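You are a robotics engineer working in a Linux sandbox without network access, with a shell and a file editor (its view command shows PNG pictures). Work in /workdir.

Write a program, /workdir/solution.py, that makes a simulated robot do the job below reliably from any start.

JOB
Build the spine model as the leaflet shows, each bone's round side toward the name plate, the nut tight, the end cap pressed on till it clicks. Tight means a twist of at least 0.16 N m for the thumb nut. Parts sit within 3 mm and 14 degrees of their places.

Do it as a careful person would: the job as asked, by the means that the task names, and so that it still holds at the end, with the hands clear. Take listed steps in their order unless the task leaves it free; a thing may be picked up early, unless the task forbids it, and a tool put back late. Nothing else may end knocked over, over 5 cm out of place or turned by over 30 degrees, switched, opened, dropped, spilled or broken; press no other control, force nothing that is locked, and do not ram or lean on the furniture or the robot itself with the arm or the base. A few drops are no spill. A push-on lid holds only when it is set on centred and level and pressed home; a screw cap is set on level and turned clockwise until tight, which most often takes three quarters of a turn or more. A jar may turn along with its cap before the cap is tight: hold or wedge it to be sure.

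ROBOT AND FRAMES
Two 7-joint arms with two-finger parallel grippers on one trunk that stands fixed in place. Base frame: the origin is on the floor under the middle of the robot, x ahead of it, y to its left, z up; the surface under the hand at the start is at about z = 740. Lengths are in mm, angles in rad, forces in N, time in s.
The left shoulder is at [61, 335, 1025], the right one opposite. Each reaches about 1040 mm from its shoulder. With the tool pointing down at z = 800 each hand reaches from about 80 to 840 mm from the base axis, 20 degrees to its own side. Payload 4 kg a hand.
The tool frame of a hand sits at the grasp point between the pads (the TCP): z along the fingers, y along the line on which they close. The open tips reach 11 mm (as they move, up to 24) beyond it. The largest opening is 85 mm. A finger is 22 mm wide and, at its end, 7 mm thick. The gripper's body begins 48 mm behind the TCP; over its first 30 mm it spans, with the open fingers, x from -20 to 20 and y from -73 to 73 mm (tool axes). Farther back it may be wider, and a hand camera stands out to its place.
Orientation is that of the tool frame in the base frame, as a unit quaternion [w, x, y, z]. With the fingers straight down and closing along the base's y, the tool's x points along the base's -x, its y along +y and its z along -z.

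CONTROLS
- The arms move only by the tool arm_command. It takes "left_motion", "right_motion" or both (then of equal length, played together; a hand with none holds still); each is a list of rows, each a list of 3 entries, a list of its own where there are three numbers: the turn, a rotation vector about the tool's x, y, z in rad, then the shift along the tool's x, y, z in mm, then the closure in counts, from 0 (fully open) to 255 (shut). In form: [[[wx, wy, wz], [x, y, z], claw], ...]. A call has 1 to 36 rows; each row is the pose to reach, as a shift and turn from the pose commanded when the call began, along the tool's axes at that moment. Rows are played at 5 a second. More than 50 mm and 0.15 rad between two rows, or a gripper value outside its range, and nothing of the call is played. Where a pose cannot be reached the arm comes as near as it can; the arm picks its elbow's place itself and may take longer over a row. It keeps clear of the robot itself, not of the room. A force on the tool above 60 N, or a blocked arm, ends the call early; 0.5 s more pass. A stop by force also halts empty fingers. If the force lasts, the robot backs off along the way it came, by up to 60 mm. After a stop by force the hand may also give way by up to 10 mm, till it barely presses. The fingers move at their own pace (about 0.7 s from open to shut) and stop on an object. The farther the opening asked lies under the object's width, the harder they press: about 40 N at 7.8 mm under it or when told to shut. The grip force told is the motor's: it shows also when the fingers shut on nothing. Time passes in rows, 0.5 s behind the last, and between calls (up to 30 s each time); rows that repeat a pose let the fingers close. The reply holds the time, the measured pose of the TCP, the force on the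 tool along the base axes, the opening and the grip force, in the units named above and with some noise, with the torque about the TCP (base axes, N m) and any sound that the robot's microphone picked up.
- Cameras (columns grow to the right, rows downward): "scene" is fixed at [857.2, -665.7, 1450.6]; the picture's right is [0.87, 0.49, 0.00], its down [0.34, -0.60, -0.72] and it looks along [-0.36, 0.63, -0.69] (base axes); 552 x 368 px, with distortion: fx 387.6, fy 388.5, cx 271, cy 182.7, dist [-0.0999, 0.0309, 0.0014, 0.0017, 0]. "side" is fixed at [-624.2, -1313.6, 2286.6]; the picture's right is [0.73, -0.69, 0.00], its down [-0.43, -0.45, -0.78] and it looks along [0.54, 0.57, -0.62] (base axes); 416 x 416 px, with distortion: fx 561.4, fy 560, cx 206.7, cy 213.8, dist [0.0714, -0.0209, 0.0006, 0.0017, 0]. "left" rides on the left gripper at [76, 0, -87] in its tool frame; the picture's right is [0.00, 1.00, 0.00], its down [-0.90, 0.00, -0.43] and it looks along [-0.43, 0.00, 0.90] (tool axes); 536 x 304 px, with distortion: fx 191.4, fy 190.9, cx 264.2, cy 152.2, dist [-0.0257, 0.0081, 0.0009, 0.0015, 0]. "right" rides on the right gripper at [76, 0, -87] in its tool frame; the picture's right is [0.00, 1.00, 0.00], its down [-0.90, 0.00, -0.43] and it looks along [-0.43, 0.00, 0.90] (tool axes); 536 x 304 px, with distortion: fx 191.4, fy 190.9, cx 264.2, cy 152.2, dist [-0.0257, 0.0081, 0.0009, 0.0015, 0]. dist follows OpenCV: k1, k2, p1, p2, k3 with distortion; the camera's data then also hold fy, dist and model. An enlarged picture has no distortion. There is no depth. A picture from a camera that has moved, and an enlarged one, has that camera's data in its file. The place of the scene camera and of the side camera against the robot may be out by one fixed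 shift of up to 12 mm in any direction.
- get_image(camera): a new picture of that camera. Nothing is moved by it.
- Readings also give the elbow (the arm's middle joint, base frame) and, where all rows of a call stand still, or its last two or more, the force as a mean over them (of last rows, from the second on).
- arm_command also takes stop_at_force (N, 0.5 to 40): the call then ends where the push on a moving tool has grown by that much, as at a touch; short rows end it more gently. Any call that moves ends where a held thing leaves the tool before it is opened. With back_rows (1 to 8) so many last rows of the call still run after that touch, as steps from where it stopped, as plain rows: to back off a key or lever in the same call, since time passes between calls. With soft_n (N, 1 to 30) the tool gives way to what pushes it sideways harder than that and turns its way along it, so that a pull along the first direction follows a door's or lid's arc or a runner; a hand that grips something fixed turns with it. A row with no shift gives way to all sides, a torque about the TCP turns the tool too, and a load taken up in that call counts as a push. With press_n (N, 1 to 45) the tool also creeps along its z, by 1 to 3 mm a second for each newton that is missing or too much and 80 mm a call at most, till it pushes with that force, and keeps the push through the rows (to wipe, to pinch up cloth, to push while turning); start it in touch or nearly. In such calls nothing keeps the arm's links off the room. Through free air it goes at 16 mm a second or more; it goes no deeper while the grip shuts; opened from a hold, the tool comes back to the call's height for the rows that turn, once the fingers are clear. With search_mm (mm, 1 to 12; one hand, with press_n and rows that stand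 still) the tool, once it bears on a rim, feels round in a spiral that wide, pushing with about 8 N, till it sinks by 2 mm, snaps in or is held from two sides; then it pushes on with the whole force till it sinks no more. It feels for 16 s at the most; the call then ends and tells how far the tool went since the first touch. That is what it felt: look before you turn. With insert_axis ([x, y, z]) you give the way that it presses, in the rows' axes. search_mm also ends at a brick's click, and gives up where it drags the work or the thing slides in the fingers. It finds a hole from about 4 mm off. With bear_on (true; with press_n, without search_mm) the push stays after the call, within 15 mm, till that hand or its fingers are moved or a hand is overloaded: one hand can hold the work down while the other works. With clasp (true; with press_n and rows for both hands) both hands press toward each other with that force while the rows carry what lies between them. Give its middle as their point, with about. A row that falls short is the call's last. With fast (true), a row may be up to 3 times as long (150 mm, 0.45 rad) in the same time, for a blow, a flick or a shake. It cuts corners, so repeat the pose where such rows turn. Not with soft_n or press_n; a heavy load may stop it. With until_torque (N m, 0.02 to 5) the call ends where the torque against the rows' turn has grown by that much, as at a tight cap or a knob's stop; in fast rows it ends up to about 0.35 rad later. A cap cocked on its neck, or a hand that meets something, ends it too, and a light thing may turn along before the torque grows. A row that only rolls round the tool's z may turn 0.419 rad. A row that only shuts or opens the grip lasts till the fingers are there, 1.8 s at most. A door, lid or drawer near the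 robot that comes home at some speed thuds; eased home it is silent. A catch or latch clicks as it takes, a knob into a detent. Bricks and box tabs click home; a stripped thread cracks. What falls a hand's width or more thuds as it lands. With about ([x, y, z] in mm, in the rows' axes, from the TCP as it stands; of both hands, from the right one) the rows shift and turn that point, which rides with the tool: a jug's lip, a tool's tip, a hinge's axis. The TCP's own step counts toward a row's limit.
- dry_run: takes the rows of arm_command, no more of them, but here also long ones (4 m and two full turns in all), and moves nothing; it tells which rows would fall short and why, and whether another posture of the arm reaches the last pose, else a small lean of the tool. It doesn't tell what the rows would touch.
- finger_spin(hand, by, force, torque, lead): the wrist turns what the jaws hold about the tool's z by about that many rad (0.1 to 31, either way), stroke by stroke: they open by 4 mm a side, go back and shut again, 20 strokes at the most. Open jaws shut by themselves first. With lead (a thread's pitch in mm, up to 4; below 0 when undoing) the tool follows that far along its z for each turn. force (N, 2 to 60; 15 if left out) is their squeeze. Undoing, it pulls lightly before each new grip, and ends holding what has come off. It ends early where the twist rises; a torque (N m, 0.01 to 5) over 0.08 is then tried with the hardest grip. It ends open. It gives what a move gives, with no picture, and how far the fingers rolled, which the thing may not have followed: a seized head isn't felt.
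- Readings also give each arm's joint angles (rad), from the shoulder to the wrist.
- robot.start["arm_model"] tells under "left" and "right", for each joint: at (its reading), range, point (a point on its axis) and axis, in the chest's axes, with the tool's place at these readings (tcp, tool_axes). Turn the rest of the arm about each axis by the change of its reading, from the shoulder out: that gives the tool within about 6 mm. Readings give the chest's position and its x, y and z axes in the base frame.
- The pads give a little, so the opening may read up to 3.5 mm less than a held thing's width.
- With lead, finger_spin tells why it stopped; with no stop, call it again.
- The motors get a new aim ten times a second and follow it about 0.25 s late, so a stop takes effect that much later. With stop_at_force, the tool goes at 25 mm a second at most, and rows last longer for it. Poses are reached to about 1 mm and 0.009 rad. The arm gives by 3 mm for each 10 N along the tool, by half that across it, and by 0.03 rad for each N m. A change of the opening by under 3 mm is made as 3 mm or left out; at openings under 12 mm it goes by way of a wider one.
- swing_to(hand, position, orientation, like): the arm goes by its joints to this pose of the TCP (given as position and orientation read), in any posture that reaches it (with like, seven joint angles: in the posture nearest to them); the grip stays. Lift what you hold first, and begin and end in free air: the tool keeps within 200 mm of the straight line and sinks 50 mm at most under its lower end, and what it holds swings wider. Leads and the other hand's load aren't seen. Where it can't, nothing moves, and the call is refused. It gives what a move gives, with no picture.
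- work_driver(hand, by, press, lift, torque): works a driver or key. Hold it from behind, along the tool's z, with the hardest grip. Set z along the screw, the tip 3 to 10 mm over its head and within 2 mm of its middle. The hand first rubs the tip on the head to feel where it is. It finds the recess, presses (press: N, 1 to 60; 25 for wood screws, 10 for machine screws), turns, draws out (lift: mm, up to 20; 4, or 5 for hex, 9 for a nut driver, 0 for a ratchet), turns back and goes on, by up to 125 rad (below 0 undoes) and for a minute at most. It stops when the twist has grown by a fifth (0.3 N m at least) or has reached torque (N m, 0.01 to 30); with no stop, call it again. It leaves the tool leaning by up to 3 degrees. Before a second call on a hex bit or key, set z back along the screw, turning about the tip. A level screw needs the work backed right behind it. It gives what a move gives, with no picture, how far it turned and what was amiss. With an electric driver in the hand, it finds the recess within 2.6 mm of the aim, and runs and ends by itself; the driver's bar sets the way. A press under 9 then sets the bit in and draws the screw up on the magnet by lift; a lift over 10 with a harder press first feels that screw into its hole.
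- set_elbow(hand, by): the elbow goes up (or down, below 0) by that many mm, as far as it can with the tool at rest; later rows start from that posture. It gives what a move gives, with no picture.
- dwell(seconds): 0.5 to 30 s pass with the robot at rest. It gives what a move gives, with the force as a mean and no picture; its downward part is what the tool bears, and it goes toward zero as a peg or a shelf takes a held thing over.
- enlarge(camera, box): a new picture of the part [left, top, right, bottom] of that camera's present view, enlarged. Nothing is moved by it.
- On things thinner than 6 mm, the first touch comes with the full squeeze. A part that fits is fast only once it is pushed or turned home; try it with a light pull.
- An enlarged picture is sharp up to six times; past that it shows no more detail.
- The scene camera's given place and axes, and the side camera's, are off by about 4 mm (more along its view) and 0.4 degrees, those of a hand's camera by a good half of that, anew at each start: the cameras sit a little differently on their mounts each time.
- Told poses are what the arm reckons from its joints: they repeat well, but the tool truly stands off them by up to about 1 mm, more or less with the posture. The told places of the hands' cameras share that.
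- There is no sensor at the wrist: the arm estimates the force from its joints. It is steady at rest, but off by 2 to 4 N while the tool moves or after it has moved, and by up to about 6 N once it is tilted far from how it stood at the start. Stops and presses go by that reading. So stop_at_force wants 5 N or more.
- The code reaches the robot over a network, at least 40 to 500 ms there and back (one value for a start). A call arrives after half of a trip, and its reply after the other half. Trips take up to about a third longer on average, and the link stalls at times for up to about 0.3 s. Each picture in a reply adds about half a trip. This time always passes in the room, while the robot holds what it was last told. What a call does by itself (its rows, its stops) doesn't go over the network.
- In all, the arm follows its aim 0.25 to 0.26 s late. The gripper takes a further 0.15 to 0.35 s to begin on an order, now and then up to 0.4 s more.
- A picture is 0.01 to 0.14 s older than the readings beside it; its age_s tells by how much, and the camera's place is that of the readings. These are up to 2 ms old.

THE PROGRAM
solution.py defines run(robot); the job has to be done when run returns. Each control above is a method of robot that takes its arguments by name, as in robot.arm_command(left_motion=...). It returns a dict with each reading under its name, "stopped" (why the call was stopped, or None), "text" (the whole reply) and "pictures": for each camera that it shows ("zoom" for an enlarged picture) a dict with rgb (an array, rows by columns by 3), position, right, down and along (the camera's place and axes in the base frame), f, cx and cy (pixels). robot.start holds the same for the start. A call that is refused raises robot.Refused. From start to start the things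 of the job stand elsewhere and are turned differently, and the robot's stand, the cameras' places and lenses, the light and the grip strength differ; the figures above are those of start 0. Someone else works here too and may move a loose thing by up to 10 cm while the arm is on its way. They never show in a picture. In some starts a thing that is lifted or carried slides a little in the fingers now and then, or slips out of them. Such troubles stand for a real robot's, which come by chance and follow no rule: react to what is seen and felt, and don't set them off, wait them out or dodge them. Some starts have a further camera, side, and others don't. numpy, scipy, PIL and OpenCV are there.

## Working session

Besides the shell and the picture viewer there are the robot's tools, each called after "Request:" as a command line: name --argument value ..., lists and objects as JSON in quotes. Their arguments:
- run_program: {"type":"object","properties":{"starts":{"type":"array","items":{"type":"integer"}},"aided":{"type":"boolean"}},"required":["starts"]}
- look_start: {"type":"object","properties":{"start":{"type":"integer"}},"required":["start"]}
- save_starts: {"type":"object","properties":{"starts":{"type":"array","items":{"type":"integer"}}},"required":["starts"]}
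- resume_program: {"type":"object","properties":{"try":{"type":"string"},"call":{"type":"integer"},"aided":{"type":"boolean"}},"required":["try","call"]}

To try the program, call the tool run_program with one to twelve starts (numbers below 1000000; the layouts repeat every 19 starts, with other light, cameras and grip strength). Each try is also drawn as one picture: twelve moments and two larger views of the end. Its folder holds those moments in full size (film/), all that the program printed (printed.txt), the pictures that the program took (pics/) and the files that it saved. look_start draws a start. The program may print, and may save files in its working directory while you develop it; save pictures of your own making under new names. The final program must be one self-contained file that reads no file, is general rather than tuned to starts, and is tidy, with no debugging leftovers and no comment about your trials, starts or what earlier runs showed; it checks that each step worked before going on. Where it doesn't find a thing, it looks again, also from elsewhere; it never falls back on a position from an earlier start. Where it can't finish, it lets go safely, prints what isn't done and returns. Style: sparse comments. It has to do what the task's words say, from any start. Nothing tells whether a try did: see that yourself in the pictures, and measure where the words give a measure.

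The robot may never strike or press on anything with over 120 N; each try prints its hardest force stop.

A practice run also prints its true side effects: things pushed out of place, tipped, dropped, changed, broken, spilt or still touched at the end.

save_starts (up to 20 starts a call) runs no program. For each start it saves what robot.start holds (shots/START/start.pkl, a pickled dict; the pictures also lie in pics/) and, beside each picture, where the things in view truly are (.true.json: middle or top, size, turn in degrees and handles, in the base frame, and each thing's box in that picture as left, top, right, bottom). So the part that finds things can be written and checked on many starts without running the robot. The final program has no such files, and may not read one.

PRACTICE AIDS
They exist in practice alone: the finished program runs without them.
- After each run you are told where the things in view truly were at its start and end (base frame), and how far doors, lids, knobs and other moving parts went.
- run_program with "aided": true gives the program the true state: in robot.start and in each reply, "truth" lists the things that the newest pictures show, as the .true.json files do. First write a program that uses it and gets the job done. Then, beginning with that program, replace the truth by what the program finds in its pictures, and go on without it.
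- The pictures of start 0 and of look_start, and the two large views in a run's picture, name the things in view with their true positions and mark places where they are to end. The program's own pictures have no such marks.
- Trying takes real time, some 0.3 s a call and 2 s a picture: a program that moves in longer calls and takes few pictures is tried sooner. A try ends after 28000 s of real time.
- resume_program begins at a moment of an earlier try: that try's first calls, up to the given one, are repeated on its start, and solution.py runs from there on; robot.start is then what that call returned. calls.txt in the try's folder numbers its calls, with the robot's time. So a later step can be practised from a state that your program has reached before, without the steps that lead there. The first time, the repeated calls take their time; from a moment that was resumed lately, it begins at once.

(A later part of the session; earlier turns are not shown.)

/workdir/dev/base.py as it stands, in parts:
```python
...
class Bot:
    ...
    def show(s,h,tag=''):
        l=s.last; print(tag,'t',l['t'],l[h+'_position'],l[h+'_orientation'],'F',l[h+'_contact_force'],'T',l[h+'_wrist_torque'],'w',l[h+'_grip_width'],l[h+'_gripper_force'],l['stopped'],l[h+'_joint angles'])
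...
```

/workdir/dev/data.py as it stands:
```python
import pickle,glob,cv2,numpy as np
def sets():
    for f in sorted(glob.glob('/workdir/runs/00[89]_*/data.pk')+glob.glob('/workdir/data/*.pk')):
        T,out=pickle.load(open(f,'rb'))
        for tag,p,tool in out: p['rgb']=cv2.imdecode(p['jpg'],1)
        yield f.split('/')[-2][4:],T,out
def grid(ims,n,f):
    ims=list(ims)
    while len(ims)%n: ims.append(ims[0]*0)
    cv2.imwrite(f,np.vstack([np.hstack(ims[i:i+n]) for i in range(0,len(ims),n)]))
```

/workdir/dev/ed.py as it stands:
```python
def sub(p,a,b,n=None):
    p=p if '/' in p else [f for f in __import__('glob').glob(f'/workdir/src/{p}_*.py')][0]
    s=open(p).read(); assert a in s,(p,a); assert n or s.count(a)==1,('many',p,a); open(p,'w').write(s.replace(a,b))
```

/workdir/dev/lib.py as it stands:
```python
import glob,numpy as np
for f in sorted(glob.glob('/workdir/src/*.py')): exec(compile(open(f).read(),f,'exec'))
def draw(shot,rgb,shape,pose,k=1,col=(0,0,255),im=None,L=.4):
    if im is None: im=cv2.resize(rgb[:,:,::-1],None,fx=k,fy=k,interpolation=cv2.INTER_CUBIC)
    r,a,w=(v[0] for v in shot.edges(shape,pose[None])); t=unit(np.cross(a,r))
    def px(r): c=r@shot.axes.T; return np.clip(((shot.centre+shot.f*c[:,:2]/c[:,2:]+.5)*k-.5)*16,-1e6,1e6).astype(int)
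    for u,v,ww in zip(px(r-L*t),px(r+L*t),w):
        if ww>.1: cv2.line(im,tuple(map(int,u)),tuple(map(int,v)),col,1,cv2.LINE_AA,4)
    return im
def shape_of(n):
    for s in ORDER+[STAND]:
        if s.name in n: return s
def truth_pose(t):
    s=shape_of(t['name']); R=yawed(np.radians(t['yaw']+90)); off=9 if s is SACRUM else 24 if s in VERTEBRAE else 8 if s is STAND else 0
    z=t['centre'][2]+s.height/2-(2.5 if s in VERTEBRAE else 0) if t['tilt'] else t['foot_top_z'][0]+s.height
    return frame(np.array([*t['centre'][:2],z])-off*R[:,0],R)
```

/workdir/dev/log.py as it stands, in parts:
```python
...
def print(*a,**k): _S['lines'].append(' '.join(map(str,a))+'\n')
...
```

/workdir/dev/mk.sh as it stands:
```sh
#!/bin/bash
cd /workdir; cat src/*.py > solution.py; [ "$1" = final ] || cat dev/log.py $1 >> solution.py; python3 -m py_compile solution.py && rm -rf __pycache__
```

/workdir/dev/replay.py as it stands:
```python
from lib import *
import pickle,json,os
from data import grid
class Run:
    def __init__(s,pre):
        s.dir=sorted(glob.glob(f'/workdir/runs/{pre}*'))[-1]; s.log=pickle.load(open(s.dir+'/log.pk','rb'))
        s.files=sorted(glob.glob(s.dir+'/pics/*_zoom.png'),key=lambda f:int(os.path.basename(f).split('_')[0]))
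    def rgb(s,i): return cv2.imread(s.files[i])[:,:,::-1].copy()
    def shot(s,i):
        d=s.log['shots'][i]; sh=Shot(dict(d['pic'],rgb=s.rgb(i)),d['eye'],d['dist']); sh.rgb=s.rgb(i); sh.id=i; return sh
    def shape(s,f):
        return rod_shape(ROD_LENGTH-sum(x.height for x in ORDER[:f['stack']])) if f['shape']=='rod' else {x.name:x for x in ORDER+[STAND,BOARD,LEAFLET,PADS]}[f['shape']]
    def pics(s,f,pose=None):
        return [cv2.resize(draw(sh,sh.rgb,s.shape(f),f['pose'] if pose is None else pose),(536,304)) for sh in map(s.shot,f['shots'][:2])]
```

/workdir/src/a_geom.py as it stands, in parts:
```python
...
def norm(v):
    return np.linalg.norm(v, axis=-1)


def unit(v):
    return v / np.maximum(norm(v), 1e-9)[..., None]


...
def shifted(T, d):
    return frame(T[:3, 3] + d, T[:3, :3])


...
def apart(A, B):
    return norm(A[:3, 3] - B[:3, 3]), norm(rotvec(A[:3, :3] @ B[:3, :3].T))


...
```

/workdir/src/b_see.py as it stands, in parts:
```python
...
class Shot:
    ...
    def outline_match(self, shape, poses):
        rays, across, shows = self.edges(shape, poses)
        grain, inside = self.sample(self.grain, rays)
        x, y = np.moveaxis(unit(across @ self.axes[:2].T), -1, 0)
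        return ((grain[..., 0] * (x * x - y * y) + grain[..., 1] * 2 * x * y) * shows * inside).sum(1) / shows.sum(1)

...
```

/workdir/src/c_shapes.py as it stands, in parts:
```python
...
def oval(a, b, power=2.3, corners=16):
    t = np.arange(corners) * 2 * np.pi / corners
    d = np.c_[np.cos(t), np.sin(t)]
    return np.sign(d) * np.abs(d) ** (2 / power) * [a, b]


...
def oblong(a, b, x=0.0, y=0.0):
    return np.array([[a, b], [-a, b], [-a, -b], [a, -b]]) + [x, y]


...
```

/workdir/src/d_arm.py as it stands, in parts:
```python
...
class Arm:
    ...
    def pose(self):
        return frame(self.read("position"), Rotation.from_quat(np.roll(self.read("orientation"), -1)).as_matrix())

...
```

```bash
cd /workdir; export OMP_NUM_THREADS=1 OPENBLAS_NUM_THREADS=1; cat > /tmp/e2.py <<'E'
from ed import sub
sub('b','''        across = unit(across)
        rays +=''','''        if shape.core:
            shows *= ~shape.hidden(rays)
        across = unit(across)
        rays +=''')
sub('c','''    turns: in how many ways it fits on the rod. leans: at which angles it may be found lying.
''','''    turns: in how many ways it fits on the rod. leans: at which angles it may be found lying.
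    core: the half axes of a ball-like body that hides the edges behind it.
''')
sub('c','''holds=(), turns=1, leans=(0,)):
        self.name, self.height, self.blocks, self.holds = name, height, blocks, holds
''','''holds=(), turns=1, leans=(0,),
                 core=None):
        self.name, self.height, self.blocks, self.holds, self.core = name, height, blocks, holds, core
''')
sub('c','''    def lowest(self, pose):''','''    def hidden(self, rays):
        core = np.float32(self.core)
        points = (self.points + np.float32([0, 0, self.height / 2])) / core
        past = (points * unit(rays / core)).sum(-1)
        return (past > 0.4) & (norm(points) ** 2 - past ** 2 < 1)

    def lowest(self, pose):''')
sub('c','''    edges = [rim(oval(a, b), -1.3, 2), rim(oblong(4.3, 4.3), 0, 4, hole=True),
''','''    edges = [rim(oval(a, b), -1.3, 2), rim(oblong(4.3, 4.3), 0, 4, hole=True),
             rim(oval(a, b), -23.7, 2, -1), rim(oblong(4.3, 4.3), -25, 4, -1, hole=True),
''')
sub('c','''edges, spots, 25.0, blocks, holds)''','''edges, spots, 25.0, blocks, holds, core=(a + 1, b + 1, 16))''')
E
cp -r src /tmp/src_pre; dev/py /tmp/e2.py; cat > dev/t11.py <<'E'
from replay import *
import sys
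ims=[]
for pre in sys.argv[1:]:
    r=Run(pre); out={}
    for f in r.log['fits']:
        if 'vertebra' in f['shape'] and f['who'] in('pick','in_hand','mount','measure') and (f['who']=='measure' or np.max(f['spread'][3:5])==0):
            sh=[r.shot(i) for i in f['shots']]
            g=fit(sh,r.shape(f),f['seeds'],f['spread'])
            out.setdefault(f['who'],[]).append(f"{f['shape'][0]}{f['score']*100:.0f}>{g.score*100:.0f}({apart(g.pose,f['pose'])[0]:.1f})")
            if g.score<.3 and len(ims)<6 and (f['who'],f['shape']) not in [k for k,_ in ims]: ims.append(((f['who'],f['shape']),r.pics(f,g.pose)[0]))
    for k,v in out.items(): print(pre[-2:],k,' '.join(v)[:200])
if ims: grid([i for _,i in ims],2,'pics/p.png')
E
dev/py dev/t11.py 026_start46 026_start47 026_start38
```

```text
46 measure r72>72(0.1) y63>64(0.0) g79>78(0.0) b75>75(0.0) p55>58(0.1) p55>58(0.2) p53>55(0.2) p56>59(0.2) p55>57(0.2) p55>58(0.1)
46 pick r61>61(0.1) y65>65(0.0) g63>63(0.1) b75>75(0.0) p19>23(0.4) p18>22(1.4) p20>23(0.0) p18>22(1.4) p19>23(0.7) p62>62(0.1)
46 in_hand r50>50(0.1) y50>50(0.0) g51>51(0.1) b59>58(0.0) p52>53(0.1)
46 mount r37>40(0.4) y29>33(0.6) g30>33(0.2) b48>49(0.0) p49>50(0.0)
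47 measure r64>65(0.0) y74>74(0.0) y73>73(0.0) g78>78(0.0) b75>75(0.0) p55>58(0.2) p55>57(0.3) p54>56(0.2) p53>56(0.2)
47 pick r64>65(0.1) y64>65(0.0) y66>66(0.2) g69>69(0.0) b72>72(0.1) p20>24(0.2) p20>24(0.1) p22>25(0.3) p62>61(0.1)
47 in_hand r52>53(0.1) y51>52(0.0) g63>63(0.0) b58>58(0.0) p10>13(1.0) p11>13(1.0) p11>13(0.8) p9>12(0.5) p10>12(0.3) p10>12(0.1) p9>12(0.9) p9>12(0.9) p9>12(0.8) p47>47(0.0)
47 mount r35>38(0.4) y33>36(0.3) g45>46(0.0) b49>49(0.0) p37>41(0.2)
38 measure r48>49(0.1) r61>62(0.1) y69>71(0.1) y61>63(0.1) g71>72(0.1) b72>74(0.0) p75>68(0.0)
38 pick r34>37(0.2) r62>63(0.0) y65>66(0.1) y65>67(0.0) g65>65(0.0) b63>63(0.0) p67>59(0.0)
38 in_hand r50>51(0.1) y46>48(0.0) g50>52(0.0) b57>57(0.1) p66>61(0.0)
38 mount r38>40(0.4) y26>29(0.4) g32>36(0.7) b48>48(0.2) p51>50(0.0)
```

View /workdir/pics/p.png

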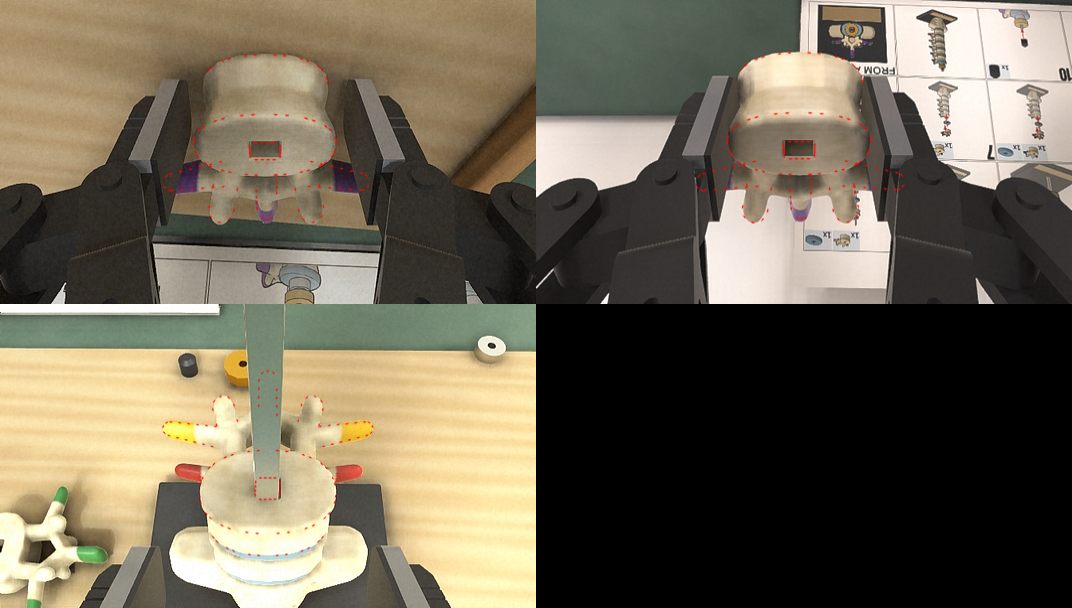

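```bash
cd /workdir; export OMP_NUM_THREADS=1 OPENBLAS_NUM_THREADS=1; cat > dev/t12.py <<'E'
from replay import *
import sys
res={}
for pre in sys.argv[1:]:
    r=Run(pre)
    for f in r.log['fits']:
        if f['who'] in('pick','in_hand','mount') and np.max(f['spread'][3:5])==0:
            sh=[r.shot(i) for i in f['shots']]; s=r.shape(f)
            g=fit(sh,s,f['seeds'],f['spread'],500)
            a=RANDOM.uniform(0,6.3); seed=np.reshape(f['seeds'],(4,4))
            b=fit(sh,s,shifted(seed,14*np.array([np.cos(a),np.sin(a),0]) if f['who']!='mount' else (s.height+9)*UP),f['spread'],500)
            k='vert' if 'vert' in s.name else s.name[:7]
            res.setdefault((f['who'],k),[]).append([g.score,g.snug,sh[0].outline_match(s,g.pose[None])[0],b.score,b.snug,sh[0].outline_match(s,b.pose[None])[0]])
for k in sorted(res):
    v=np.array(res[k]); print(k,len(v),'true min (score snug outline)',v[:,:3].min(0).round(2),'2nd',np.sort(v[:,:3],0)[1].round(2),'false max',v[:,3:].max(0).round(2),'med',np.median(v[:,3:],0).round(2))
E
dev/py dev/t12.py 026_start46 026_start47 026_start38 026_start39 026_start40 026_start51
```

```text
('in_hand', 'disc') 36 true min (score snug outline) [0.59 0.68 0.7 ] 2nd [0.63 0.7  0.71] false max [0.28 0.58 0.33] med [0.13 0.37 0.21]
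('in_hand', 'end cap') 6 true min (score snug outline) [0.48 0.66 0.62] 2nd [0.56 0.66 0.67] false max [0.23 0.55 0.28] med [0.12 0.51 0.14]
('in_hand', 'sacrum') 7 true min (score snug outline) [0.54 0.58 0.59] 2nd [0.57 0.58 0.61] false max [0.17 0.37 0.25] med [0.07 0.34 0.11]
('in_hand', 'steel c') 6 true min (score snug outline) [0.51 0.67 0.52] 2nd [0.64 0.74 0.66] false max [0.25 0.52 0.28] med [0.1  0.4  0.14]
('in_hand', 'thumb n') 6 true min (score snug outline) [0.76 0.48 0.81] 2nd [0.8  0.49 0.82] false max [0.12 0.61 0.25] med [0.12 0.5  0.2 ]
('in_hand', 'vert') 39 true min (score snug outline) [0.11 0.46 0.28] 2nd [0.11 0.48 0.28] false max [0.12 0.44 0.27] med [0.07 0.38 0.18]
('mount', 'disc') 36 true min (score snug outline) [0.28 0.5  0.49] 2nd [0.29 0.59 0.52] false max [0.53 0.6  0.54] med [0.23 0.47 0.31]
('mount', 'end cap') 6 true min (score snug outline) [0.55 0.71 0.56] 2nd [0.76 0.73 0.77] false max [0.86 0.66 0.88] med [0.74 0.46 0.76]
('mount', 'sacrum') 6 true min (score snug outline) [0.37 0.49 0.46] 2nd [0.39 0.49 0.47] false max [0.02 0.15 0.06] med [0.01 0.12 0.04]
('mount', 'steel c') 6 true min (score snug outline) [0.57 0.79 0.57] 2nd [0.76 0.8  0.78] false max [0.76 0.59 0.77] med [0.68 0.57 0.69]
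('mount', 'thumb n') 6 true min (score snug outline) [0.87 0.6  0.88] 2nd [0.88 0.61 0.89] false max [0.77 0.57 0.77] med [0.66 0.48 0.67]
('mount', 'vert') 30 true min (score snug outline) [0.29 0.56 0.47] 2nd [0.32 0.57 0.49] false max [0.11 0.46 0.27] med [0.07 0.4  0.15]
('pick', 'disc') 37 true min (score snug outline) [0.12 0.31 0.15] 2nd [0.6  0.68 0.91] false max [0.37 0.55 0.39] med [0.13 0.37 0.23]
('pick', 'end cap') 8 true min (score snug outline) [0.32 0.63 0.35] 2nd [0.62 0.72 0.66] false max [0.39 0.64 0.51] med [0.21 0.59 0.23]
('pick', 'sacrum') 6 true min (score snug outline) [0.63 0.62 0.65] 2nd [0.63 0.65 0.68] false max [0.13 0.4  0.21] med [0.08 0.29 0.11]
('pick', 'steel c') 6 true min (score snug outline) [0.74 0.81 0.79] 2nd [0.84 0.82 0.86] false max [0.22 0.58 0.28] med [0.18 0.43 0.23]
('pick', 'thumb n') 6 true min (score snug outline) [0.8  0.49 0.82] 2nd [0.86 0.51 0.88] false max [0.33 0.48 0.37] med [0.17 0.42 0.2 ]
('pick', 'vert') 45 true min (score snug outline) [0.22 0.43 0.43] 2nd [0.22 0.48 0.43] false max [0.47 0.52 0.55] med [0.08 0.39 0.17]
```

```bash
cd /workdir; export OMP_NUM_THREADS=1 OPENBLAS_NUM_THREADS=1; cat > /tmp/e3.py <<'E'
from ed import sub
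sub('b','''Fit = namedtuple("Fit", "pose score snug")
''','''

class Fit(namedtuple("Fit", "pose score snug")):
    """A pose, how well it explains the pictures, and the share of its edges that they show."""

    @property
    def plausible(self):
        return self.score > 0.2 or self.snug > 0.45
''')
sub('h','if seen.score < 0.2 or apart(seen.pose, thing.pose)[0] > 4:','if not seen.plausible or apart(seen.pose, thing.pose)[0] > 4:')
sub('h','if found.score < 0.2:','if not found.plausible:')
sub('c','''2 * b - 0.6, depth, azimuth == 0, cost)''','''2 * b - 0.6, depth, azimuth == 0, cost + azimuth / 4)''')
E
dev/py /tmp/e3.py; dev/mk.sh; cp -r src bak/v4
```

```text
(no output)
```

Request:
run_program --starts '[60,61,62,63,64,67,68,69,71,72,73,74]'

```text
start 60: the program ran to its end; ended at 1931 s after 1123 calls; force stops 0; side effects: none; picture: runs/031_start60/film.png
truly, at the start (base frame, mm): sacrum middle [750.0, -173.0, 780.0], turned -139.0 degrees; spinal disc middle [455.0, -124.0, 744.0], turned -68.0 degrees; red-tipped vertebra middle [728.0, 125.0, 764.0], turned -96.0 degrees; spinal disc middle [399.0, -247.0, 744.0], turned 153.0 degrees; yellow-tipped vertebra middle [691.0, -350.0, 764.0], turned 80.0 degrees; spinal disc middle [529.0, -366.0, 753.0], turned 22.0 degrees; green-tipped vertebra middle [415.0, 252.0, 755.0], turned -177.0 degrees; spinal disc middle [643.0, -149.0, 753.0], turned -153.0 degrees; blue-tipped vertebra middle [455.0, 46.0, 755.0], turned 163.0 degrees; spinal disc middle [615.0, -250.0, 753.0], turned -81.0 degrees; purple-tipped vertebra middle [773.0, 237.0, 764.0], turned 0.0 degrees; spinal disc middle [615.0, -332.0, 753.0], turned -90.0 degrees; steel collar middle [799.0, -19.0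, 753.0], turned 176.0 degrees; thumb nut middle [774.0, -66.0, 755.0], turned 93.0 degrees; end cap middle [720.0, -77.0, 757.0], turned 63.0 degrees; spine stand middle [610.0, -33.0, 892.0], turned -90.0 degrees
truly, at the end (base frame, mm): sacrum middle [610.0, -32.0, 794.0], turned -90.0 degrees; spinal disc middle [602.0, -32.0, 827.0], turned -90.0 degrees; red-tipped vertebra middle [625.0, -33.0, 847.0], turned -91.0 degrees; spinal disc middle [602.0, -32.0, 861.0], turned 90.0 degrees; yellow-tipped vertebra middle [625.0, -33.0, 881.0], turned -90.0 degrees; spinal disc middle [602.0, -32.0, 997.0], turned 90.0 degrees; green-tipped vertebra middle [625.0, -33.0, 915.0], turned -90.0 degrees; spinal disc middle [602.0, -32.0, 895.0], turned -90.0 degrees; blue-tipped vertebra middle [626.0, -33.0, 949.0], turned -90.0 degrees; spinal disc middle [602.0, -33.0, 963.0], turned -90.0 degrees; purple-tipped vertebra middle [626.0, -33.0, 982.0], turned -90.0 degrees; spinal disc middle [602.0, -33.0, 929.0], turned -90.0 degrees; steel collar middle [799.0, -19.0, 753.0], turned 176.0 degrees; thumb nut middle [774.0, -66.0, 755.0], turned 93.0 degrees; end cap middle [720.0, -77.0, 757.0], turned 63.0 degrees
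calls 1123 cpu 239 troubles 21 | The end cap has not clicked.

start 61: the program ran to its end; ended at 1366 s after 638 calls; force stops 0; side effects: none; picture: runs/031_start61/film.png
truly, at the start (base frame, mm): sacrum middle [787.0, -292.0, 780.0], turned -44.0 degrees; spinal disc middle [466.0, 35.0, 744.0], turned 166.0 degrees; red-tipped vertebra middle [758.0, 20.0, 764.0], turned -165.0 degrees; spinal disc middle [560.0, -353.0, 753.0], turned 157.0 degrees; yellow-tipped vertebra middle [667.0, -458.0, 764.0], turned -112.0 degrees; spinal disc middle [375.0, -428.0, 744.0], turned 40.0 degrees; green-tipped vertebra middle [596.0, 87.0, 764.0], turned 72.0 degrees; spinal disc middle [506.0, -258.0, 752.0], turned 40.0 degrees; blue-tipped vertebra middle [454.0, 171.0, 755.0], turned 76.0 degrees; spinal disc middle [554.0, -425.0, 753.0], turned -86.0 degrees; purple-tipped vertebra middle [755.0, 149.0, 764.0], turned -177.0 degrees; spinal disc middle [569.0, -560.0, 744.0], turned -22.0 degrees; steel collar middle [754.0, -124.0, 753.0], turned 158.0 degrees; thumb nut middle [799.0, -158.0, 755.0], turned 17.0 degrees; end cap middle [721.0, -163.0, 757.0], turned -31.0 degrees; spine stand middle [610.0, -133.0, 892.0], turned -90.0 degrees
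truly, at the end (base frame, mm): sacrum middle [610.0, -133.0, 794.0], turned -90.0 degrees; spinal disc middle [602.0, -133.0, 827.0], turned -90.0 degrees; red-tipped vertebra middle [625.0, -133.0, 847.0], turned -91.0 degrees; spinal disc middle [602.0, -133.0, 963.0], turned 89.0 degrees; yellow-tipped vertebra middle [625.0, -133.0, 881.0], turned -90.0 degrees; spinal disc middle [602.0, -132.0, 929.0], turned -91.0 degrees; green-tipped vertebra middle [625.0, -133.0, 915.0], turned -90.0 degrees; spinal disc middle [602.0, -133.0, 997.0], turned -91.0 degrees; blue-tipped vertebra middle [626.0, -133.0, 949.0], turned -91.0 degrees; spinal disc middle [602.0, -133.0, 861.0], turned 89.0 degrees; purple-tipped vertebra middle [625.0, -133.0, 982.0], turned -91.0 degrees; spinal disc middle [602.0, -132.0, 895.0], turned 88.0 degrees; steel collar middle [602.0, -133.0, 1006.0], turned -173.0 degrees; thumb nut middle [602.0, -133.0, 1018.0], turned 53.0 degrees; end cap middle [602.0, -133.0, 1035.0], turned -29.0 degrees
calls 638 cpu 73 troubles 1 | The spine model is built.

start 62: the program ran to its end; ended at 1272 s after 615 calls; force stops 0; side effects: none; picture: runs/031_start62/film.png
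truly, at the start (base frame, mm): sacrum middle [687.0, -160.0, 780.0], turned -57.0 degrees; spinal disc middle [463.0, -120.0, 753.0], turned 168.0 degrees; red-tipped vertebra middle [678.0, 175.0, 764.0], turned -96.0 degrees; spinal disc middle [495.0, -200.0, 753.0], turned -97.0 degrees; yellow-tipped vertebra middle [707.0, -287.0, 764.0], turned -170.0 degrees; spinal disc middle [303.0, -319.0, 744.0], turned -103.0 degrees; green-tipped vertebra middle [473.0, 313.0, 764.0], turned 180.0 degrees; spinal disc middle [409.0, 30.0, 744.0], turned 77.0 degrees; blue-tipped vertebra middle [538.0, 165.0, 764.0], turned 33.0 degrees; spinal disc middle [565.0, -200.0, 753.0], turned -81.0 degrees; purple-tipped vertebra middle [655.0, 319.0, 764.0], turned -69.0 degrees; spinal disc middle [551.0, -264.0, 753.0], turned 20.0 degrees; steel collar middle [758.0, 86.0, 753.0], turned 15.0 degrees; thumb nut middle [744.0, -33.0, 755.0], turned 130.0 degrees; end cap middle [740.0, 46.0, 757.0], turned -139.0 degrees; spine stand middle [560.0, 17.0, 892.0], turned -90.0 degrees
truly, at the end (base frame, mm): sacrum middle [560.0, 17.0, 794.0], turned -90.0 degrees; spinal disc middle [552.0, 17.0, 827.0], turned 90.0 degrees; red-tipped vertebra middle [575.0, 17.0, 847.0], turned -91.0 degrees; spinal disc middle [552.0, 17.0, 895.0], turned -90.0 degrees; yellow-tipped vertebra middle [575.0, 17.0, 881.0], turned -90.0 degrees; spinal disc middle [552.0, 17.0, 997.0], turned -90.0 degrees; green-tipped vertebra middle [575.0, 17.0, 915.0], turned -90.0 degrees; spinal disc middle [552.0, 17.0, 861.0], turned 90.0 degrees; blue-tipped vertebra middle [575.0, 17.0, 949.0], turned -90.0 degrees; spinal disc middle [552.0, 17.0, 929.0], turned -93.0 degrees; purple-tipped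 vertebra middle [576.0, 17.0, 982.0], turned -90.0 degrees; spinal disc middle [552.0, 17.0, 963.0], turned 90.0 degrees; steel collar middle [552.0, 17.0, 1006.0], turned -5.0 degrees; thumb nut middle [552.0, 17.0, 1018.0], turned 101.0 degrees; end cap middle [552.0, 17.0, 1035.0], turned -169.0 degrees
calls 615 cpu 67 troubles 1 | The spine model is built.

start 63: the program ran to its end; ended at 1243 s after 643 calls; force stops 0; side effects: none; picture: runs/031_start63/film.png
truly, at the start (base frame, mm): sacrum middle [653.0, -134.0, 780.0], turned 75.0 degrees; spinal disc middle [408.0, 86.0, 744.0], turned -13.0 degrees; red-tipped vertebra middle [707.0, 196.0, 764.0], turned 82.0 degrees; spinal disc middle [501.0, -282.0, 753.0], turned 1.0 degrees; yellow-tipped vertebra middle [683.0, -261.0, 764.0], turned 159.0 degrees; spinal disc middle [346.0, -287.0, 744.0], turned 12.0 degrees; green-tipped vertebra middle [528.0, 282.0, 764.0], turned -1.0 degrees; spinal disc middle [418.0, -9.0, 744.0], turned 35.0 degrees; blue-tipped vertebra middle [569.0, 172.0, 764.0], turned 166.0 degrees; spinal disc middle [565.0, -200.0, 753.0], turned -81.0 degrees; purple-tipped vertebra middle [718.0, 321.0, 764.0], turned 171.0 degrees; spinal disc middle [565.0, -282.0, 753.0], turned -90.0 degrees; steel collar middle [685.0, 52.0, 753.0], turned -36.0 degrees; thumb nut middle [753.0, 7.0, 755.0], turned 131.0 degrees; end cap middle [757.0, -153.0, 757.0], turned -102.0 degrees; spine stand middle [560.0, 17.0, 892.0], turned -90.0 degrees
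truly, at the end (base frame, mm): sacrum middle [560.0, 17.0, 794.0], turned -90.0 degrees; spinal disc middle [552.0, 17.0, 827.0], turned 90.0 degrees; red-tipped vertebra middle [575.0, 18.0, 847.0], turned -90.0 degrees; spinal disc middle [552.0, 18.0, 997.0], turned 90.0 degrees; yellow-tipped vertebra middle [575.0, 17.0, 881.0], turned -90.0 degrees; spinal disc middle [553.0, 17.0, 963.0], turned 90.0 degrees; green-tipped vertebra middle [576.0, 17.0, 915.0], turned -90.0 degrees; spinal disc middle [552.0, 17.0, 895.0], turned -90.0 degrees; blue-tipped vertebra middle [576.0, 17.0, 949.0], turned -90.0 degrees; spinal disc middle [552.0, 17.0, 861.0], turned -90.0 degrees; purple-tipped vertebra middle [575.0, 17.0, 982.0], turned -90.0 degrees; spinal disc middle [552.0, 17.0, 929.0], turned -90.0 degrees; steel collar middle [552.0, 17.0, 1006.0], turned -36.0 degrees; thumb nut middle [552.0, 17.0, 1018.0], turned 101.0 degrees; end cap middle [552.0, 17.0, 1035.0], turned -41.0 degrees
calls 643 cpu 72 troubles 0 | The spine model is built.

start 64: the program ran to its end; ended at 1231 s after 702 calls; force stops 0; side effects: none; picture: runs/031_start64/film.png
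truly, at the start (base frame, mm): sacrum middle [715.0, -86.0, 780.0], turned 112.0 degrees; spinal disc middle [356.0, 1.0, 744.0], turned 147.0 degrees; red-tipped vertebra middle [723.0, 215.0, 764.0], turned 162.0 degrees; spinal disc middle [497.0, -170.0, 753.0], turned 2.0 degrees; yellow-tipped vertebra middle [739.0, -214.0, 764.0], turned -81.0 degrees; spinal disc middle [377.0, -198.0, 744.0], turned -4.0 degrees; green-tipped vertebra middle [529.0, 277.0, 764.0], turned -75.0 degrees; spinal disc middle [424.0, 78.0, 744.0], turned -60.0 degrees; blue-tipped vertebra middle [398.0, 198.0, 755.0], turned 86.0 degrees; spinal disc middle [565.0, -150.0, 753.0], turned -81.0 degrees; purple-tipped vertebra middle [689.0, 394.0, 764.0], turned 102.0 degrees; spinal disc middle [518.0, -248.0, 753.0], turned -127.0 degrees; steel collar middle [665.0, 27.0, 753.0], turned 79.0 degrees; thumb nut middle [678.0, 116.0, 755.0], turned 38.0 degrees; end cap middle [748.0, 31.0, 757.0], turned -31.0 degrees; spine stand middle [560.0, 67.0, 892.0], turned -90.0 degrees
truly, at the end (base frame, mm): sacrum middle [559.0, 67.0, 794.0], turned -90.0 degrees; spinal disc middle [552.0, 67.0, 861.0], turned 90.0 degrees; red-tipped vertebra middle [575.0, 68.0, 847.0], turned -90.0 degrees; spinal disc middle [552.0, 68.0, 827.0], turned -89.0 degrees; yellow-tipped vertebra middle [576.0, 67.0, 881.0], turned -90.0 degrees; spinal disc middle [552.0, 67.0, 997.0], turned -89.0 degrees; green-tipped vertebra middle [575.0, 67.0, 915.0], turned -89.0 degrees; spinal disc middle [552.0, 67.0, 929.0], turned -92.0 degrees; blue-tipped vertebra middle [575.0, 67.0, 949.0], turned -91.0 degrees; spinal disc middle [552.0, 67.0, 963.0], turned -90.0 degrees; purple-tipped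 vertebra middle [575.0, 68.0, 982.0], turned -90.0 degrees; spinal disc middle [552.0, 67.0, 895.0], turned -89.0 degrees; steel collar middle [552.0, 67.0, 1006.0], turned 79.0 degrees; thumb nut middle [552.0, 67.0, 1018.0], turned 39.0 degrees; end cap middle [552.0, 67.0, 1035.0], turned -30.0 degrees
calls 702 cpu 103 troubles 3 | The spine model is built.

start 67: the program ran to its end; ended at 1800 s after 1182 calls; force stops 0; side effects: none; picture: runs/031_start67/film.png
truly, at the start (base frame, mm): sacrum middle [726.0, -254.0, 780.0], turned -1.0 degrees; spinal disc middle [596.0, 1.0, 753.0], turned -78.0 degrees; red-tipped vertebra middle [728.0, 25.0, 764.0], turned -96.0 degrees; spinal disc middle [602.0, -372.0, 753.0], turned 179.0 degrees; yellow-tipped vertebra middle [783.0, -429.0, 764.0], turned 98.0 degrees; spinal disc middle [534.0, -453.0, 753.0], turned -1.0 degrees; green-tipped vertebra middle [418.0, 48.0, 755.0], turned 100.0 degrees; spinal disc middle [495.0, -109.0, 750.0], turned -169.0 degrees; blue-tipped vertebra middle [605.0, 104.0, 764.0], turned 14.0 degrees; spinal disc middle [627.0, -531.0, 744.0], turned 91.0 degrees; purple-tipped vertebra middle [753.0, 172.0, 764.0], turned 81.0 degrees; spinal disc middle [615.0, -432.0, 753.0], turned -90.0 degrees; steel collar middle [745.0, -71.0, 753.0], turned 90.0 degrees; thumb nut middle [727.0, -129.0, 755.0], turned 111.0 degrees; spine stand middle [610.0, -133.0, 892.0], turned -90.0 degrees; spine board middle [660.0, -133.0, 750.0], turned -90.0 degrees
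truly, at the end (base frame, mm): sacrum middle [610.0, -133.0, 794.0], turned -90.0 degrees; spinal disc middle [602.0, -133.0, 861.0], turned -89.0 degrees; red-tipped vertebra middle [625.0, -133.0, 847.0], turned -89.0 degrees; spinal disc middle [602.0, -133.0, 929.0], turned -90.0 degrees; yellow-tipped vertebra middle [625.0, -133.0, 881.0], turned -89.0 degrees; spinal disc middle [602.0, -133.0, 827.0], turned 90.0 degrees; green-tipped vertebra middle [625.0, -133.0, 915.0], turned -90.0 degrees; spinal disc middle [602.0, -133.0, 997.0], turned 89.0 degrees; blue-tipped vertebra middle [625.0, -133.0, 949.0], turned -90.0 degrees; spinal disc middle [602.0, -133.0, 963.0], turned 90.0 degrees; purple-tipped vertebra middle [625.0, -133.0, 982.0], turned -90.0 degrees; spinal disc middle [602.0, -133.0, 895.0], turned -90.0 degrees; steel collar middle [602.0, -133.0, 1006.0], turned 81.0 degrees; thumb nut middle [699.0, -159.0, 755.0], turned 157.0 degrees; end cap middle [759.0, -203.0, 757.0], turned -80.0 degrees
calls 1182 cpu 190 troubles 23 | The end cap has not clicked.

start 68: the program ran to its end; ended at 1336 s after 768 calls; force stops 0; side effects: none; picture: runs/031_start68/film.png
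truly, at the start (base frame, mm): sacrum middle [722.0, -152.0, 780.0], turned -127.0 degrees; spinal disc middle [390.0, -105.0, 744.0], turned -99.0 degrees; red-tipped vertebra middle [706.0, 197.0, 764.0], turned 139.0 degrees; spinal disc middle [365.0, -207.0, 744.0], turned 133.0 degrees; yellow-tipped vertebra middle [715.0, -279.0, 764.0], turned 116.0 degrees; spinal disc middle [495.0, -282.0, 753.0], turned -87.0 degrees; green-tipped vertebra middle [494.0, 308.0, 764.0], turned 28.0 degrees; spinal disc middle [446.0, 138.0, 749.0], turned -75.0 degrees; blue-tipped vertebra middle [405.0, 18.0, 755.0], turned 103.0 degrees; spinal disc middle [561.0, -280.0, 753.0], turned -40.0 degrees; purple-tipped vertebra middle [669.0, 351.0, 764.0], turned -67.0 degrees; spinal disc middle [533.0, -383.0, 744.0], turned -111.0 degrees; steel collar middle [741.0, -12.0, 753.0], turned 144.0 degrees; thumb nut middle [689.0, -44.0, 755.0], turned 58.0 degrees; end cap middle [747.0, 51.0, 757.0], turned -16.0 degrees; spine stand middle [560.0, 17.0, 892.0], turned -90.0 degrees
truly, at the end (base frame, mm): sacrum middle [560.0, 17.0, 794.0], turned -89.0 degrees; spinal disc middle [552.0, 17.0, 861.0], turned -90.0 degrees; red-tipped vertebra middle [575.0, 17.0, 847.0], turned -90.0 degrees; spinal disc middle [552.0, 17.0, 895.0], turned 90.0 degrees; yellow-tipped vertebra middle [575.0, 17.0, 881.0], turned -90.0 degrees; spinal disc middle [552.0, 17.0, 827.0], turned -89.0 degrees; green-tipped vertebra middle [576.0, 17.0, 915.0], turned -90.0 degrees; spinal disc middle [552.0, 17.0, 997.0], turned 90.0 degrees; blue-tipped vertebra middle [575.0, 17.0, 949.0], turned -89.0 degrees; spinal disc middle [552.0, 17.0, 963.0], turned -90.0 degrees;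 purple-tipped vertebra middle [576.0, 17.0, 982.0], turned -90.0 degrees; spinal disc middle [552.0, 17.0, 929.0], turned -90.0 degrees; steel collar middle [552.0, 17.0, 1006.0], turned 114.0 degrees; thumb nut middle [552.0, 17.0, 1018.0], turned 52.0 degrees; end cap middle [552.0, 17.0, 1035.0], turned 15.0 degrees
calls 768 cpu 111 troubles 2 | The spine model is built.

start 69: the program ran to its end; ended at 1422 s after 826 calls; force stops 0; side effects: none; picture: runs/031_start69/film.png
truly, at the start (base frame, mm): sacrum middle [677.0, -87.0, 780.0], turned -82.0 degrees; spinal disc middle [410.0, 213.0, 744.0], turned -107.0 degrees; red-tipped vertebra middle [728.0, 255.0, 764.0], turned 103.0 degrees; spinal disc middle [495.0, -150.0, 753.0], turned -97.0 degrees; yellow-tipped vertebra middle [664.0, -229.0, 764.0], turned 119.0 degrees; spinal disc middle [365.0, -222.0, 744.0], turned -43.0 degrees; green-tipped vertebra middle [568.0, 281.0, 764.0], turned 71.0 degrees; spinal disc middle [565.0, -68.0, 753.0], turned -94.0 degrees; blue-tipped vertebra middle [400.0, 334.0, 755.0], turned 132.0 degrees; spinal disc middle [565.0, -150.0, 753.0], turned -81.0 degrees; purple-tipped vertebra middle [729.0, 368.0, 764.0], turned -99.0 degrees; spinal disc middle [565.0, -232.0, 753.0], turned -90.0 degrees; steel collar middle [746.0, -108.0, 753.0], turned -95.0 degrees; thumb nut middle [741.0, 51.0, 755.0], turned -38.0 degrees; end cap middle [660.0, 65.0, 757.0], turned 29.0 degrees; spine stand middle [560.0, 67.0, 892.0], turned -90.0 degrees
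truly, at the end (base frame, mm): sacrum middle [559.0, 68.0, 794.0], turned -90.0 degrees; spinal disc middle [552.0, 67.0, 963.0], turned -90.0 degrees; red-tipped vertebra middle [575.0, 67.0, 847.0], turned -89.0 degrees; spinal disc middle [552.0, 67.0, 861.0], turned -89.0 degrees; yellow-tipped vertebra middle [576.0, 67.0, 881.0], turned -90.0 degrees; spinal disc middle [552.0, 68.0, 895.0], turned -90.0 degrees; green-tipped vertebra middle [575.0, 67.0, 915.0], turned -90.0 degrees; spinal disc middle [552.0, 68.0, 827.0], turned -90.0 degrees; blue-tipped vertebra middle [575.0, 68.0, 949.0], turned -90.0 degrees; spinal disc middle [552.0, 67.0, 929.0], turned -90.0 degrees; purple-tipped vertebra middle [575.0, 68.0, 982.0], turned -89.0 degrees; spinal disc middle [552.0, 67.0, 997.0], turned -90.0 degrees; steel collar middle [552.0, 67.0, 1006.0], turned -67.0 degrees; thumb nut middle [552.0, 67.0, 1018.0], turned -4.0 degrees; end cap middle [552.0, 67.0, 1035.0], turned 29.0 degrees
calls 826 cpu 122 troubles 4 | The spine model is built.

start 71: the program ran to its end; ended at 1561 s after 853 calls; force stops 0; side effects: none; picture: runs/031_start71/film.png
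truly, at the start (base frame, mm): sacrum middle [697.0, -258.0, 780.0], turned 12.0 degrees; spinal disc middle [414.0, -155.0, 744.0], turned 118.0 degrees; red-tipped vertebra middle [650.0, 24.0, 764.0], turned 152.0 degrees; spinal disc middle [501.0, -562.0, 744.0], turned -169.0 degrees; yellow-tipped vertebra middle [689.0, -421.0, 764.0], turned 102.0 degrees; spinal disc middle [446.0, -448.0, 750.0], turned 170.0 degrees; green-tipped vertebra middle [445.0, 152.0, 761.0], turned 119.0 degrees; spinal disc middle [526.0, -243.0, 753.0], turned 10.0 degrees; blue-tipped vertebra middle [397.0, -51.0, 755.0], turned 95.0 degrees; spinal disc middle [535.0, -344.0, 753.0], turned -143.0 degrees; purple-tipped vertebra middle [712.0, 144.0, 764.0], turned -98.0 degrees; spinal disc middle [565.0, -432.0, 753.0], turned -90.0 degrees; steel collar middle [682.0, -92.0, 753.0], turned 117.0 degrees; thumb nut middle [736.0, -170.0, 755.0], turned -84.0 degrees; end cap middle [756.0, -91.0, 757.0], turned -126.0 degrees; spine stand middle [560.0, -133.0, 892.0], turned -90.0 degrees
truly, at the end (base frame, mm): sacrum middle [560.0, -133.0, 794.0], turned -91.0 degrees; spinal disc middle [552.0, -132.0, 827.0], turned 90.0 degrees; red-tipped vertebra middle [575.0, -133.0, 847.0], turned -91.0 degrees; spinal disc middle [552.0, -132.0, 861.0], turned -91.0 degrees; yellow-tipped vertebra middle [575.0, -133.0, 881.0], turned -91.0 degrees; spinal disc middle [552.0, -132.0, 997.0], turned 90.0 degrees; green-tipped vertebra middle [575.0, -133.0, 915.0], turned -91.0 degrees; spinal disc middle [552.0, -132.0, 963.0], turned 89.0 degrees; blue-tipped vertebra middle [576.0, -133.0, 949.0], turned -91.0 degrees; spinal disc middle [552.0, -133.0, 895.0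], turned -91.0 degrees; purple-tipped vertebra middle [576.0, -133.0, 982.0], turned -91.0 degrees; spinal disc middle [552.0, -132.0, 929.0], turned -91.0 degrees; steel collar middle [552.0, -133.0, 1006.0], turned 117.0 degrees; thumb nut middle [552.0, -133.0, 1018.0], turned -59.0 degrees; end cap middle [552.0, -133.0, 1035.0], turned -66.0 degrees
calls 853 cpu 128 troubles 8 | The spine model is built.

start 72: the program ran to its end; ended at 1436 s after 694 calls; force stops 0; side effects: none; picture: runs/031_start72/film.png
truly, at the start (base frame, mm): sacrum middle [677.0, -237.0, 780.0], turned -82.0 degrees; spinal disc middle [482.0, -203.0, 753.0], turned 42.0 degrees; red-tipped vertebra middle [704.0, 114.0, 764.0], turned -144.0 degrees; spinal disc middle [495.0, -300.0, 753.0], turned -97.0 degrees; yellow-tipped vertebra middle [701.0, -394.0, 764.0], turned -2.0 degrees; spinal disc middle [366.0, -364.0, 744.0], turned 165.0 degrees; green-tipped vertebra middle [388.0, 78.0, 755.0], turned -56.0 degrees; spinal disc middle [583.0, -196.0, 753.0], turned -164.0 degrees; blue-tipped vertebra middle [438.0, -85.0, 761.0], turned 89.0 degrees; spinal disc middle [565.0, -300.0, 753.0], turned -81.0 degrees; purple-tipped vertebra middle [689.0, 252.0, 764.0], turned 59.0 degrees; spinal disc middle [565.0, -382.0, 753.0], turned -90.0 degrees; steel collar middle [744.0, -226.0, 753.0], turned 45.0 degrees; thumb nut middle [693.0, -133.0, 755.0], turned -140.0 degrees; end cap middle [751.0, -97.0, 757.0], turned 60.0 degrees; spine stand middle [560.0, -83.0, 892.0], turned -90.0 degrees
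truly, at the end (base frame, mm): sacrum middle [559.0, -83.0, 794.0], turned -98.0 degrees; spinal disc middle [552.0, -83.0, 827.0], turned 84.0 degrees; red-tipped vertebra middle [575.0, -85.0, 847.0], turned -96.0 degrees; spinal disc middle [552.0, -83.0, 861.0], turned -97.0 degrees; yellow-tipped vertebra middle [575.0, -85.0, 881.0], turned -97.0 degrees; spinal disc middle [552.0, -82.0, 895.0], turned -97.0 degrees; green-tipped vertebra middle [575.0, -84.0, 915.0], turned -94.0 degrees; spinal disc middle [552.0, -83.0, 963.0], turned -97.0 degrees; blue-tipped vertebra middle [575.0, -86.0, 949.0], turned -97.0 degrees; spinal disc middle [552.0, -82.0, 997.0], turned -97.0 degrees; purple-tipped vertebra middle [575.0, -85.0, 982.0], turned -97.0 degrees; spinal disc middle [552.0, -82.0, 929.0], turned -96.0 degrees; steel collar middle [552.0, -83.0, 1006.0], turned 97.0 degrees; thumb nut middle [552.0, -83.0, 1018.0], turned -119.0 degrees; end cap middle [552.0, -83.0, 1035.0], turned 28.0 degrees
calls 694 cpu 70 troubles 6 | The spine model is built.

start 73: the program ran to its end; ended at 1281 s after 675 calls; force stops 0; side effects: none; picture: runs/031_start73/film.png
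truly, at the start (base frame, mm): sacrum middle [704.0, 71.0, 780.0], turned 2.0 degrees; spinal disc middle [389.0, -35.0, 744.0], turned -178.0 degrees; red-tipped vertebra middle [657.0, 219.0, 764.0], turned -125.0 degrees; spinal disc middle [495.0, -150.0, 753.0], turned -97.0 degrees; yellow-tipped vertebra middle [702.0, -228.0, 764.0], turned -26.0 degrees; spinal disc middle [404.0, -219.0, 744.0], turned -6.0 degrees; green-tipped vertebra middle [402.0, 120.0, 755.0], turned 25.0 degrees; spinal disc middle [443.0, 23.0, 750.0], turned -159.0 degrees; blue-tipped vertebra middle [521.0, 256.0, 764.0], turned 146.0 degrees; spinal disc middle [565.0, -150.0, 753.0], turned -81.0 degrees; purple-tipped vertebra middle [678.0, 361.0, 764.0], turned -80.0 degrees; spinal disc middle [561.0, -345.0, 744.0], turned 143.0 degrees; steel collar middle [665.0, -5.0, 753.0], turned 39.0 degrees; thumb nut middle [739.0, -24.0, 755.0], turned -87.0 degrees; end cap middle [743.0, 145.0, 757.0], turned 58.0 degrees; spine stand middle [560.0, 67.0, 892.0], turned -90.0 degrees
truly, at the end (base frame, mm): sacrum middle [559.0, 68.0, 794.0], turned -89.0 degrees; spinal disc middle [552.0, 67.0, 895.0], turned -90.0 degrees; red-tipped vertebra middle [576.0, 67.0, 847.0], turned -90.0 degrees; spinal disc middle [552.0, 67.0, 861.0], turned -90.0 degrees; yellow-tipped vertebra middle [576.0, 67.0, 881.0], turned -90.0 degrees; spinal disc middle [552.0, 67.0, 827.0], turned -91.0 degrees; green-tipped vertebra middle [576.0, 67.0, 915.0], turned -90.0 degrees; spinal disc middle [552.0, 67.0, 963.0], turned 90.0 degrees; blue-tipped vertebra middle [576.0, 68.0, 949.0], turned -87.0 degrees; spinal disc middle [552.0, 67.0, 997.0], turned -89.0 degrees; purple-tipped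 vertebra middle [576.0, 67.0, 982.0], turned -90.0 degrees; spinal disc middle [553.0, 67.0, 929.0], turned 90.0 degrees; steel collar middle [552.0, 67.0, 1006.0], turned 40.0 degrees; thumb nut middle [552.0, 67.0, 1018.0], turned -57.0 degrees; end cap middle [552.0, 67.0, 1035.0], turned 28.0 degrees
calls 675 cpu 81 troubles 3 | The spine model is built.

start 74: the program ran to its end; ended at 1108 s after 562 calls; force stops 0; side effects: none; picture: runs/031_start74/film.png
truly, at the start (base frame, mm): sacrum middle [750.0, -141.0, 780.0], turned 13.0 degrees; spinal disc middle [445.0, -39.0, 750.0], turned 150.0 degrees; red-tipped vertebra middle [679.0, 200.0, 764.0], turned 5.0 degrees; spinal disc middle [462.0, -204.0, 753.0], turned -131.0 degrees; yellow-tipped vertebra middle [739.0, -279.0, 764.0], turned -137.0 degrees; spinal disc middle [465.0, -281.0, 753.0], turned -56.0 degrees; green-tipped vertebra middle [408.0, 177.0, 755.0], turned 116.0 degrees; spinal disc middle [565.0, -118.0, 753.0], turned -94.0 degrees; blue-tipped vertebra middle [476.0, 311.0, 764.0], turned -58.0 degrees; spinal disc middle [565.0, -200.0, 753.0], turned -81.0 degrees; purple-tipped vertebra middle [665.0, 321.0, 764.0], turned 12.0 degrees; spinal disc middle [565.0, -282.0, 753.0], turned -90.0 degrees; steel collar middle [711.0, 92.0, 753.0], turned -154.0 degrees; thumb nut middle [662.0, -35.0, 755.0], turned -162.0 degrees; end cap middle [733.0, -10.0, 757.0], turned 54.0 degrees; spine stand middle [560.0, 17.0, 892.0], turned -90.0 degrees
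truly, at the end (base frame, mm): sacrum middle [559.0, 16.0, 794.0], turned -90.0 degrees; spinal disc middle [553.0, 16.0, 997.0], turned -90.0 degrees; red-tipped vertebra middle [575.0, 16.0, 847.0], turned -90.0 degrees; spinal disc middle [553.0, 16.0, 827.0], turned 90.0 degrees; yellow-tipped vertebra middle [576.0, 16.0, 881.0], turned -90.0 degrees; spinal disc middle [553.0, 16.0, 895.0], turned 90.0 degrees; green-tipped vertebra middle [576.0, 17.0, 915.0], turned -90.0 degrees; spinal disc middle [552.0, 16.0, 861.0], turned -90.0 degrees; blue-tipped vertebra middle [575.0, 16.0, 949.0], turned -91.0 degrees; spinal disc middle [553.0, 17.0, 929.0], turned -90.0 degrees; purple-tipped vertebra middle [576.0, 17.0, 982.0], turned -90.0 degrees; spinal disc middle [552.0, 16.0, 963.0], turned -90.0 degrees; steel collar middle [553.0, 17.0, 1006.0], turned -142.0 degrees; thumb nut middle [552.0, 17.0, 1018.0], turned -172.0 degrees; end cap middle [552.0, 17.0, 1035.0], turned 54.0 degrees
calls 562 cpu 61 troubles 0 | The spine model is built.
```

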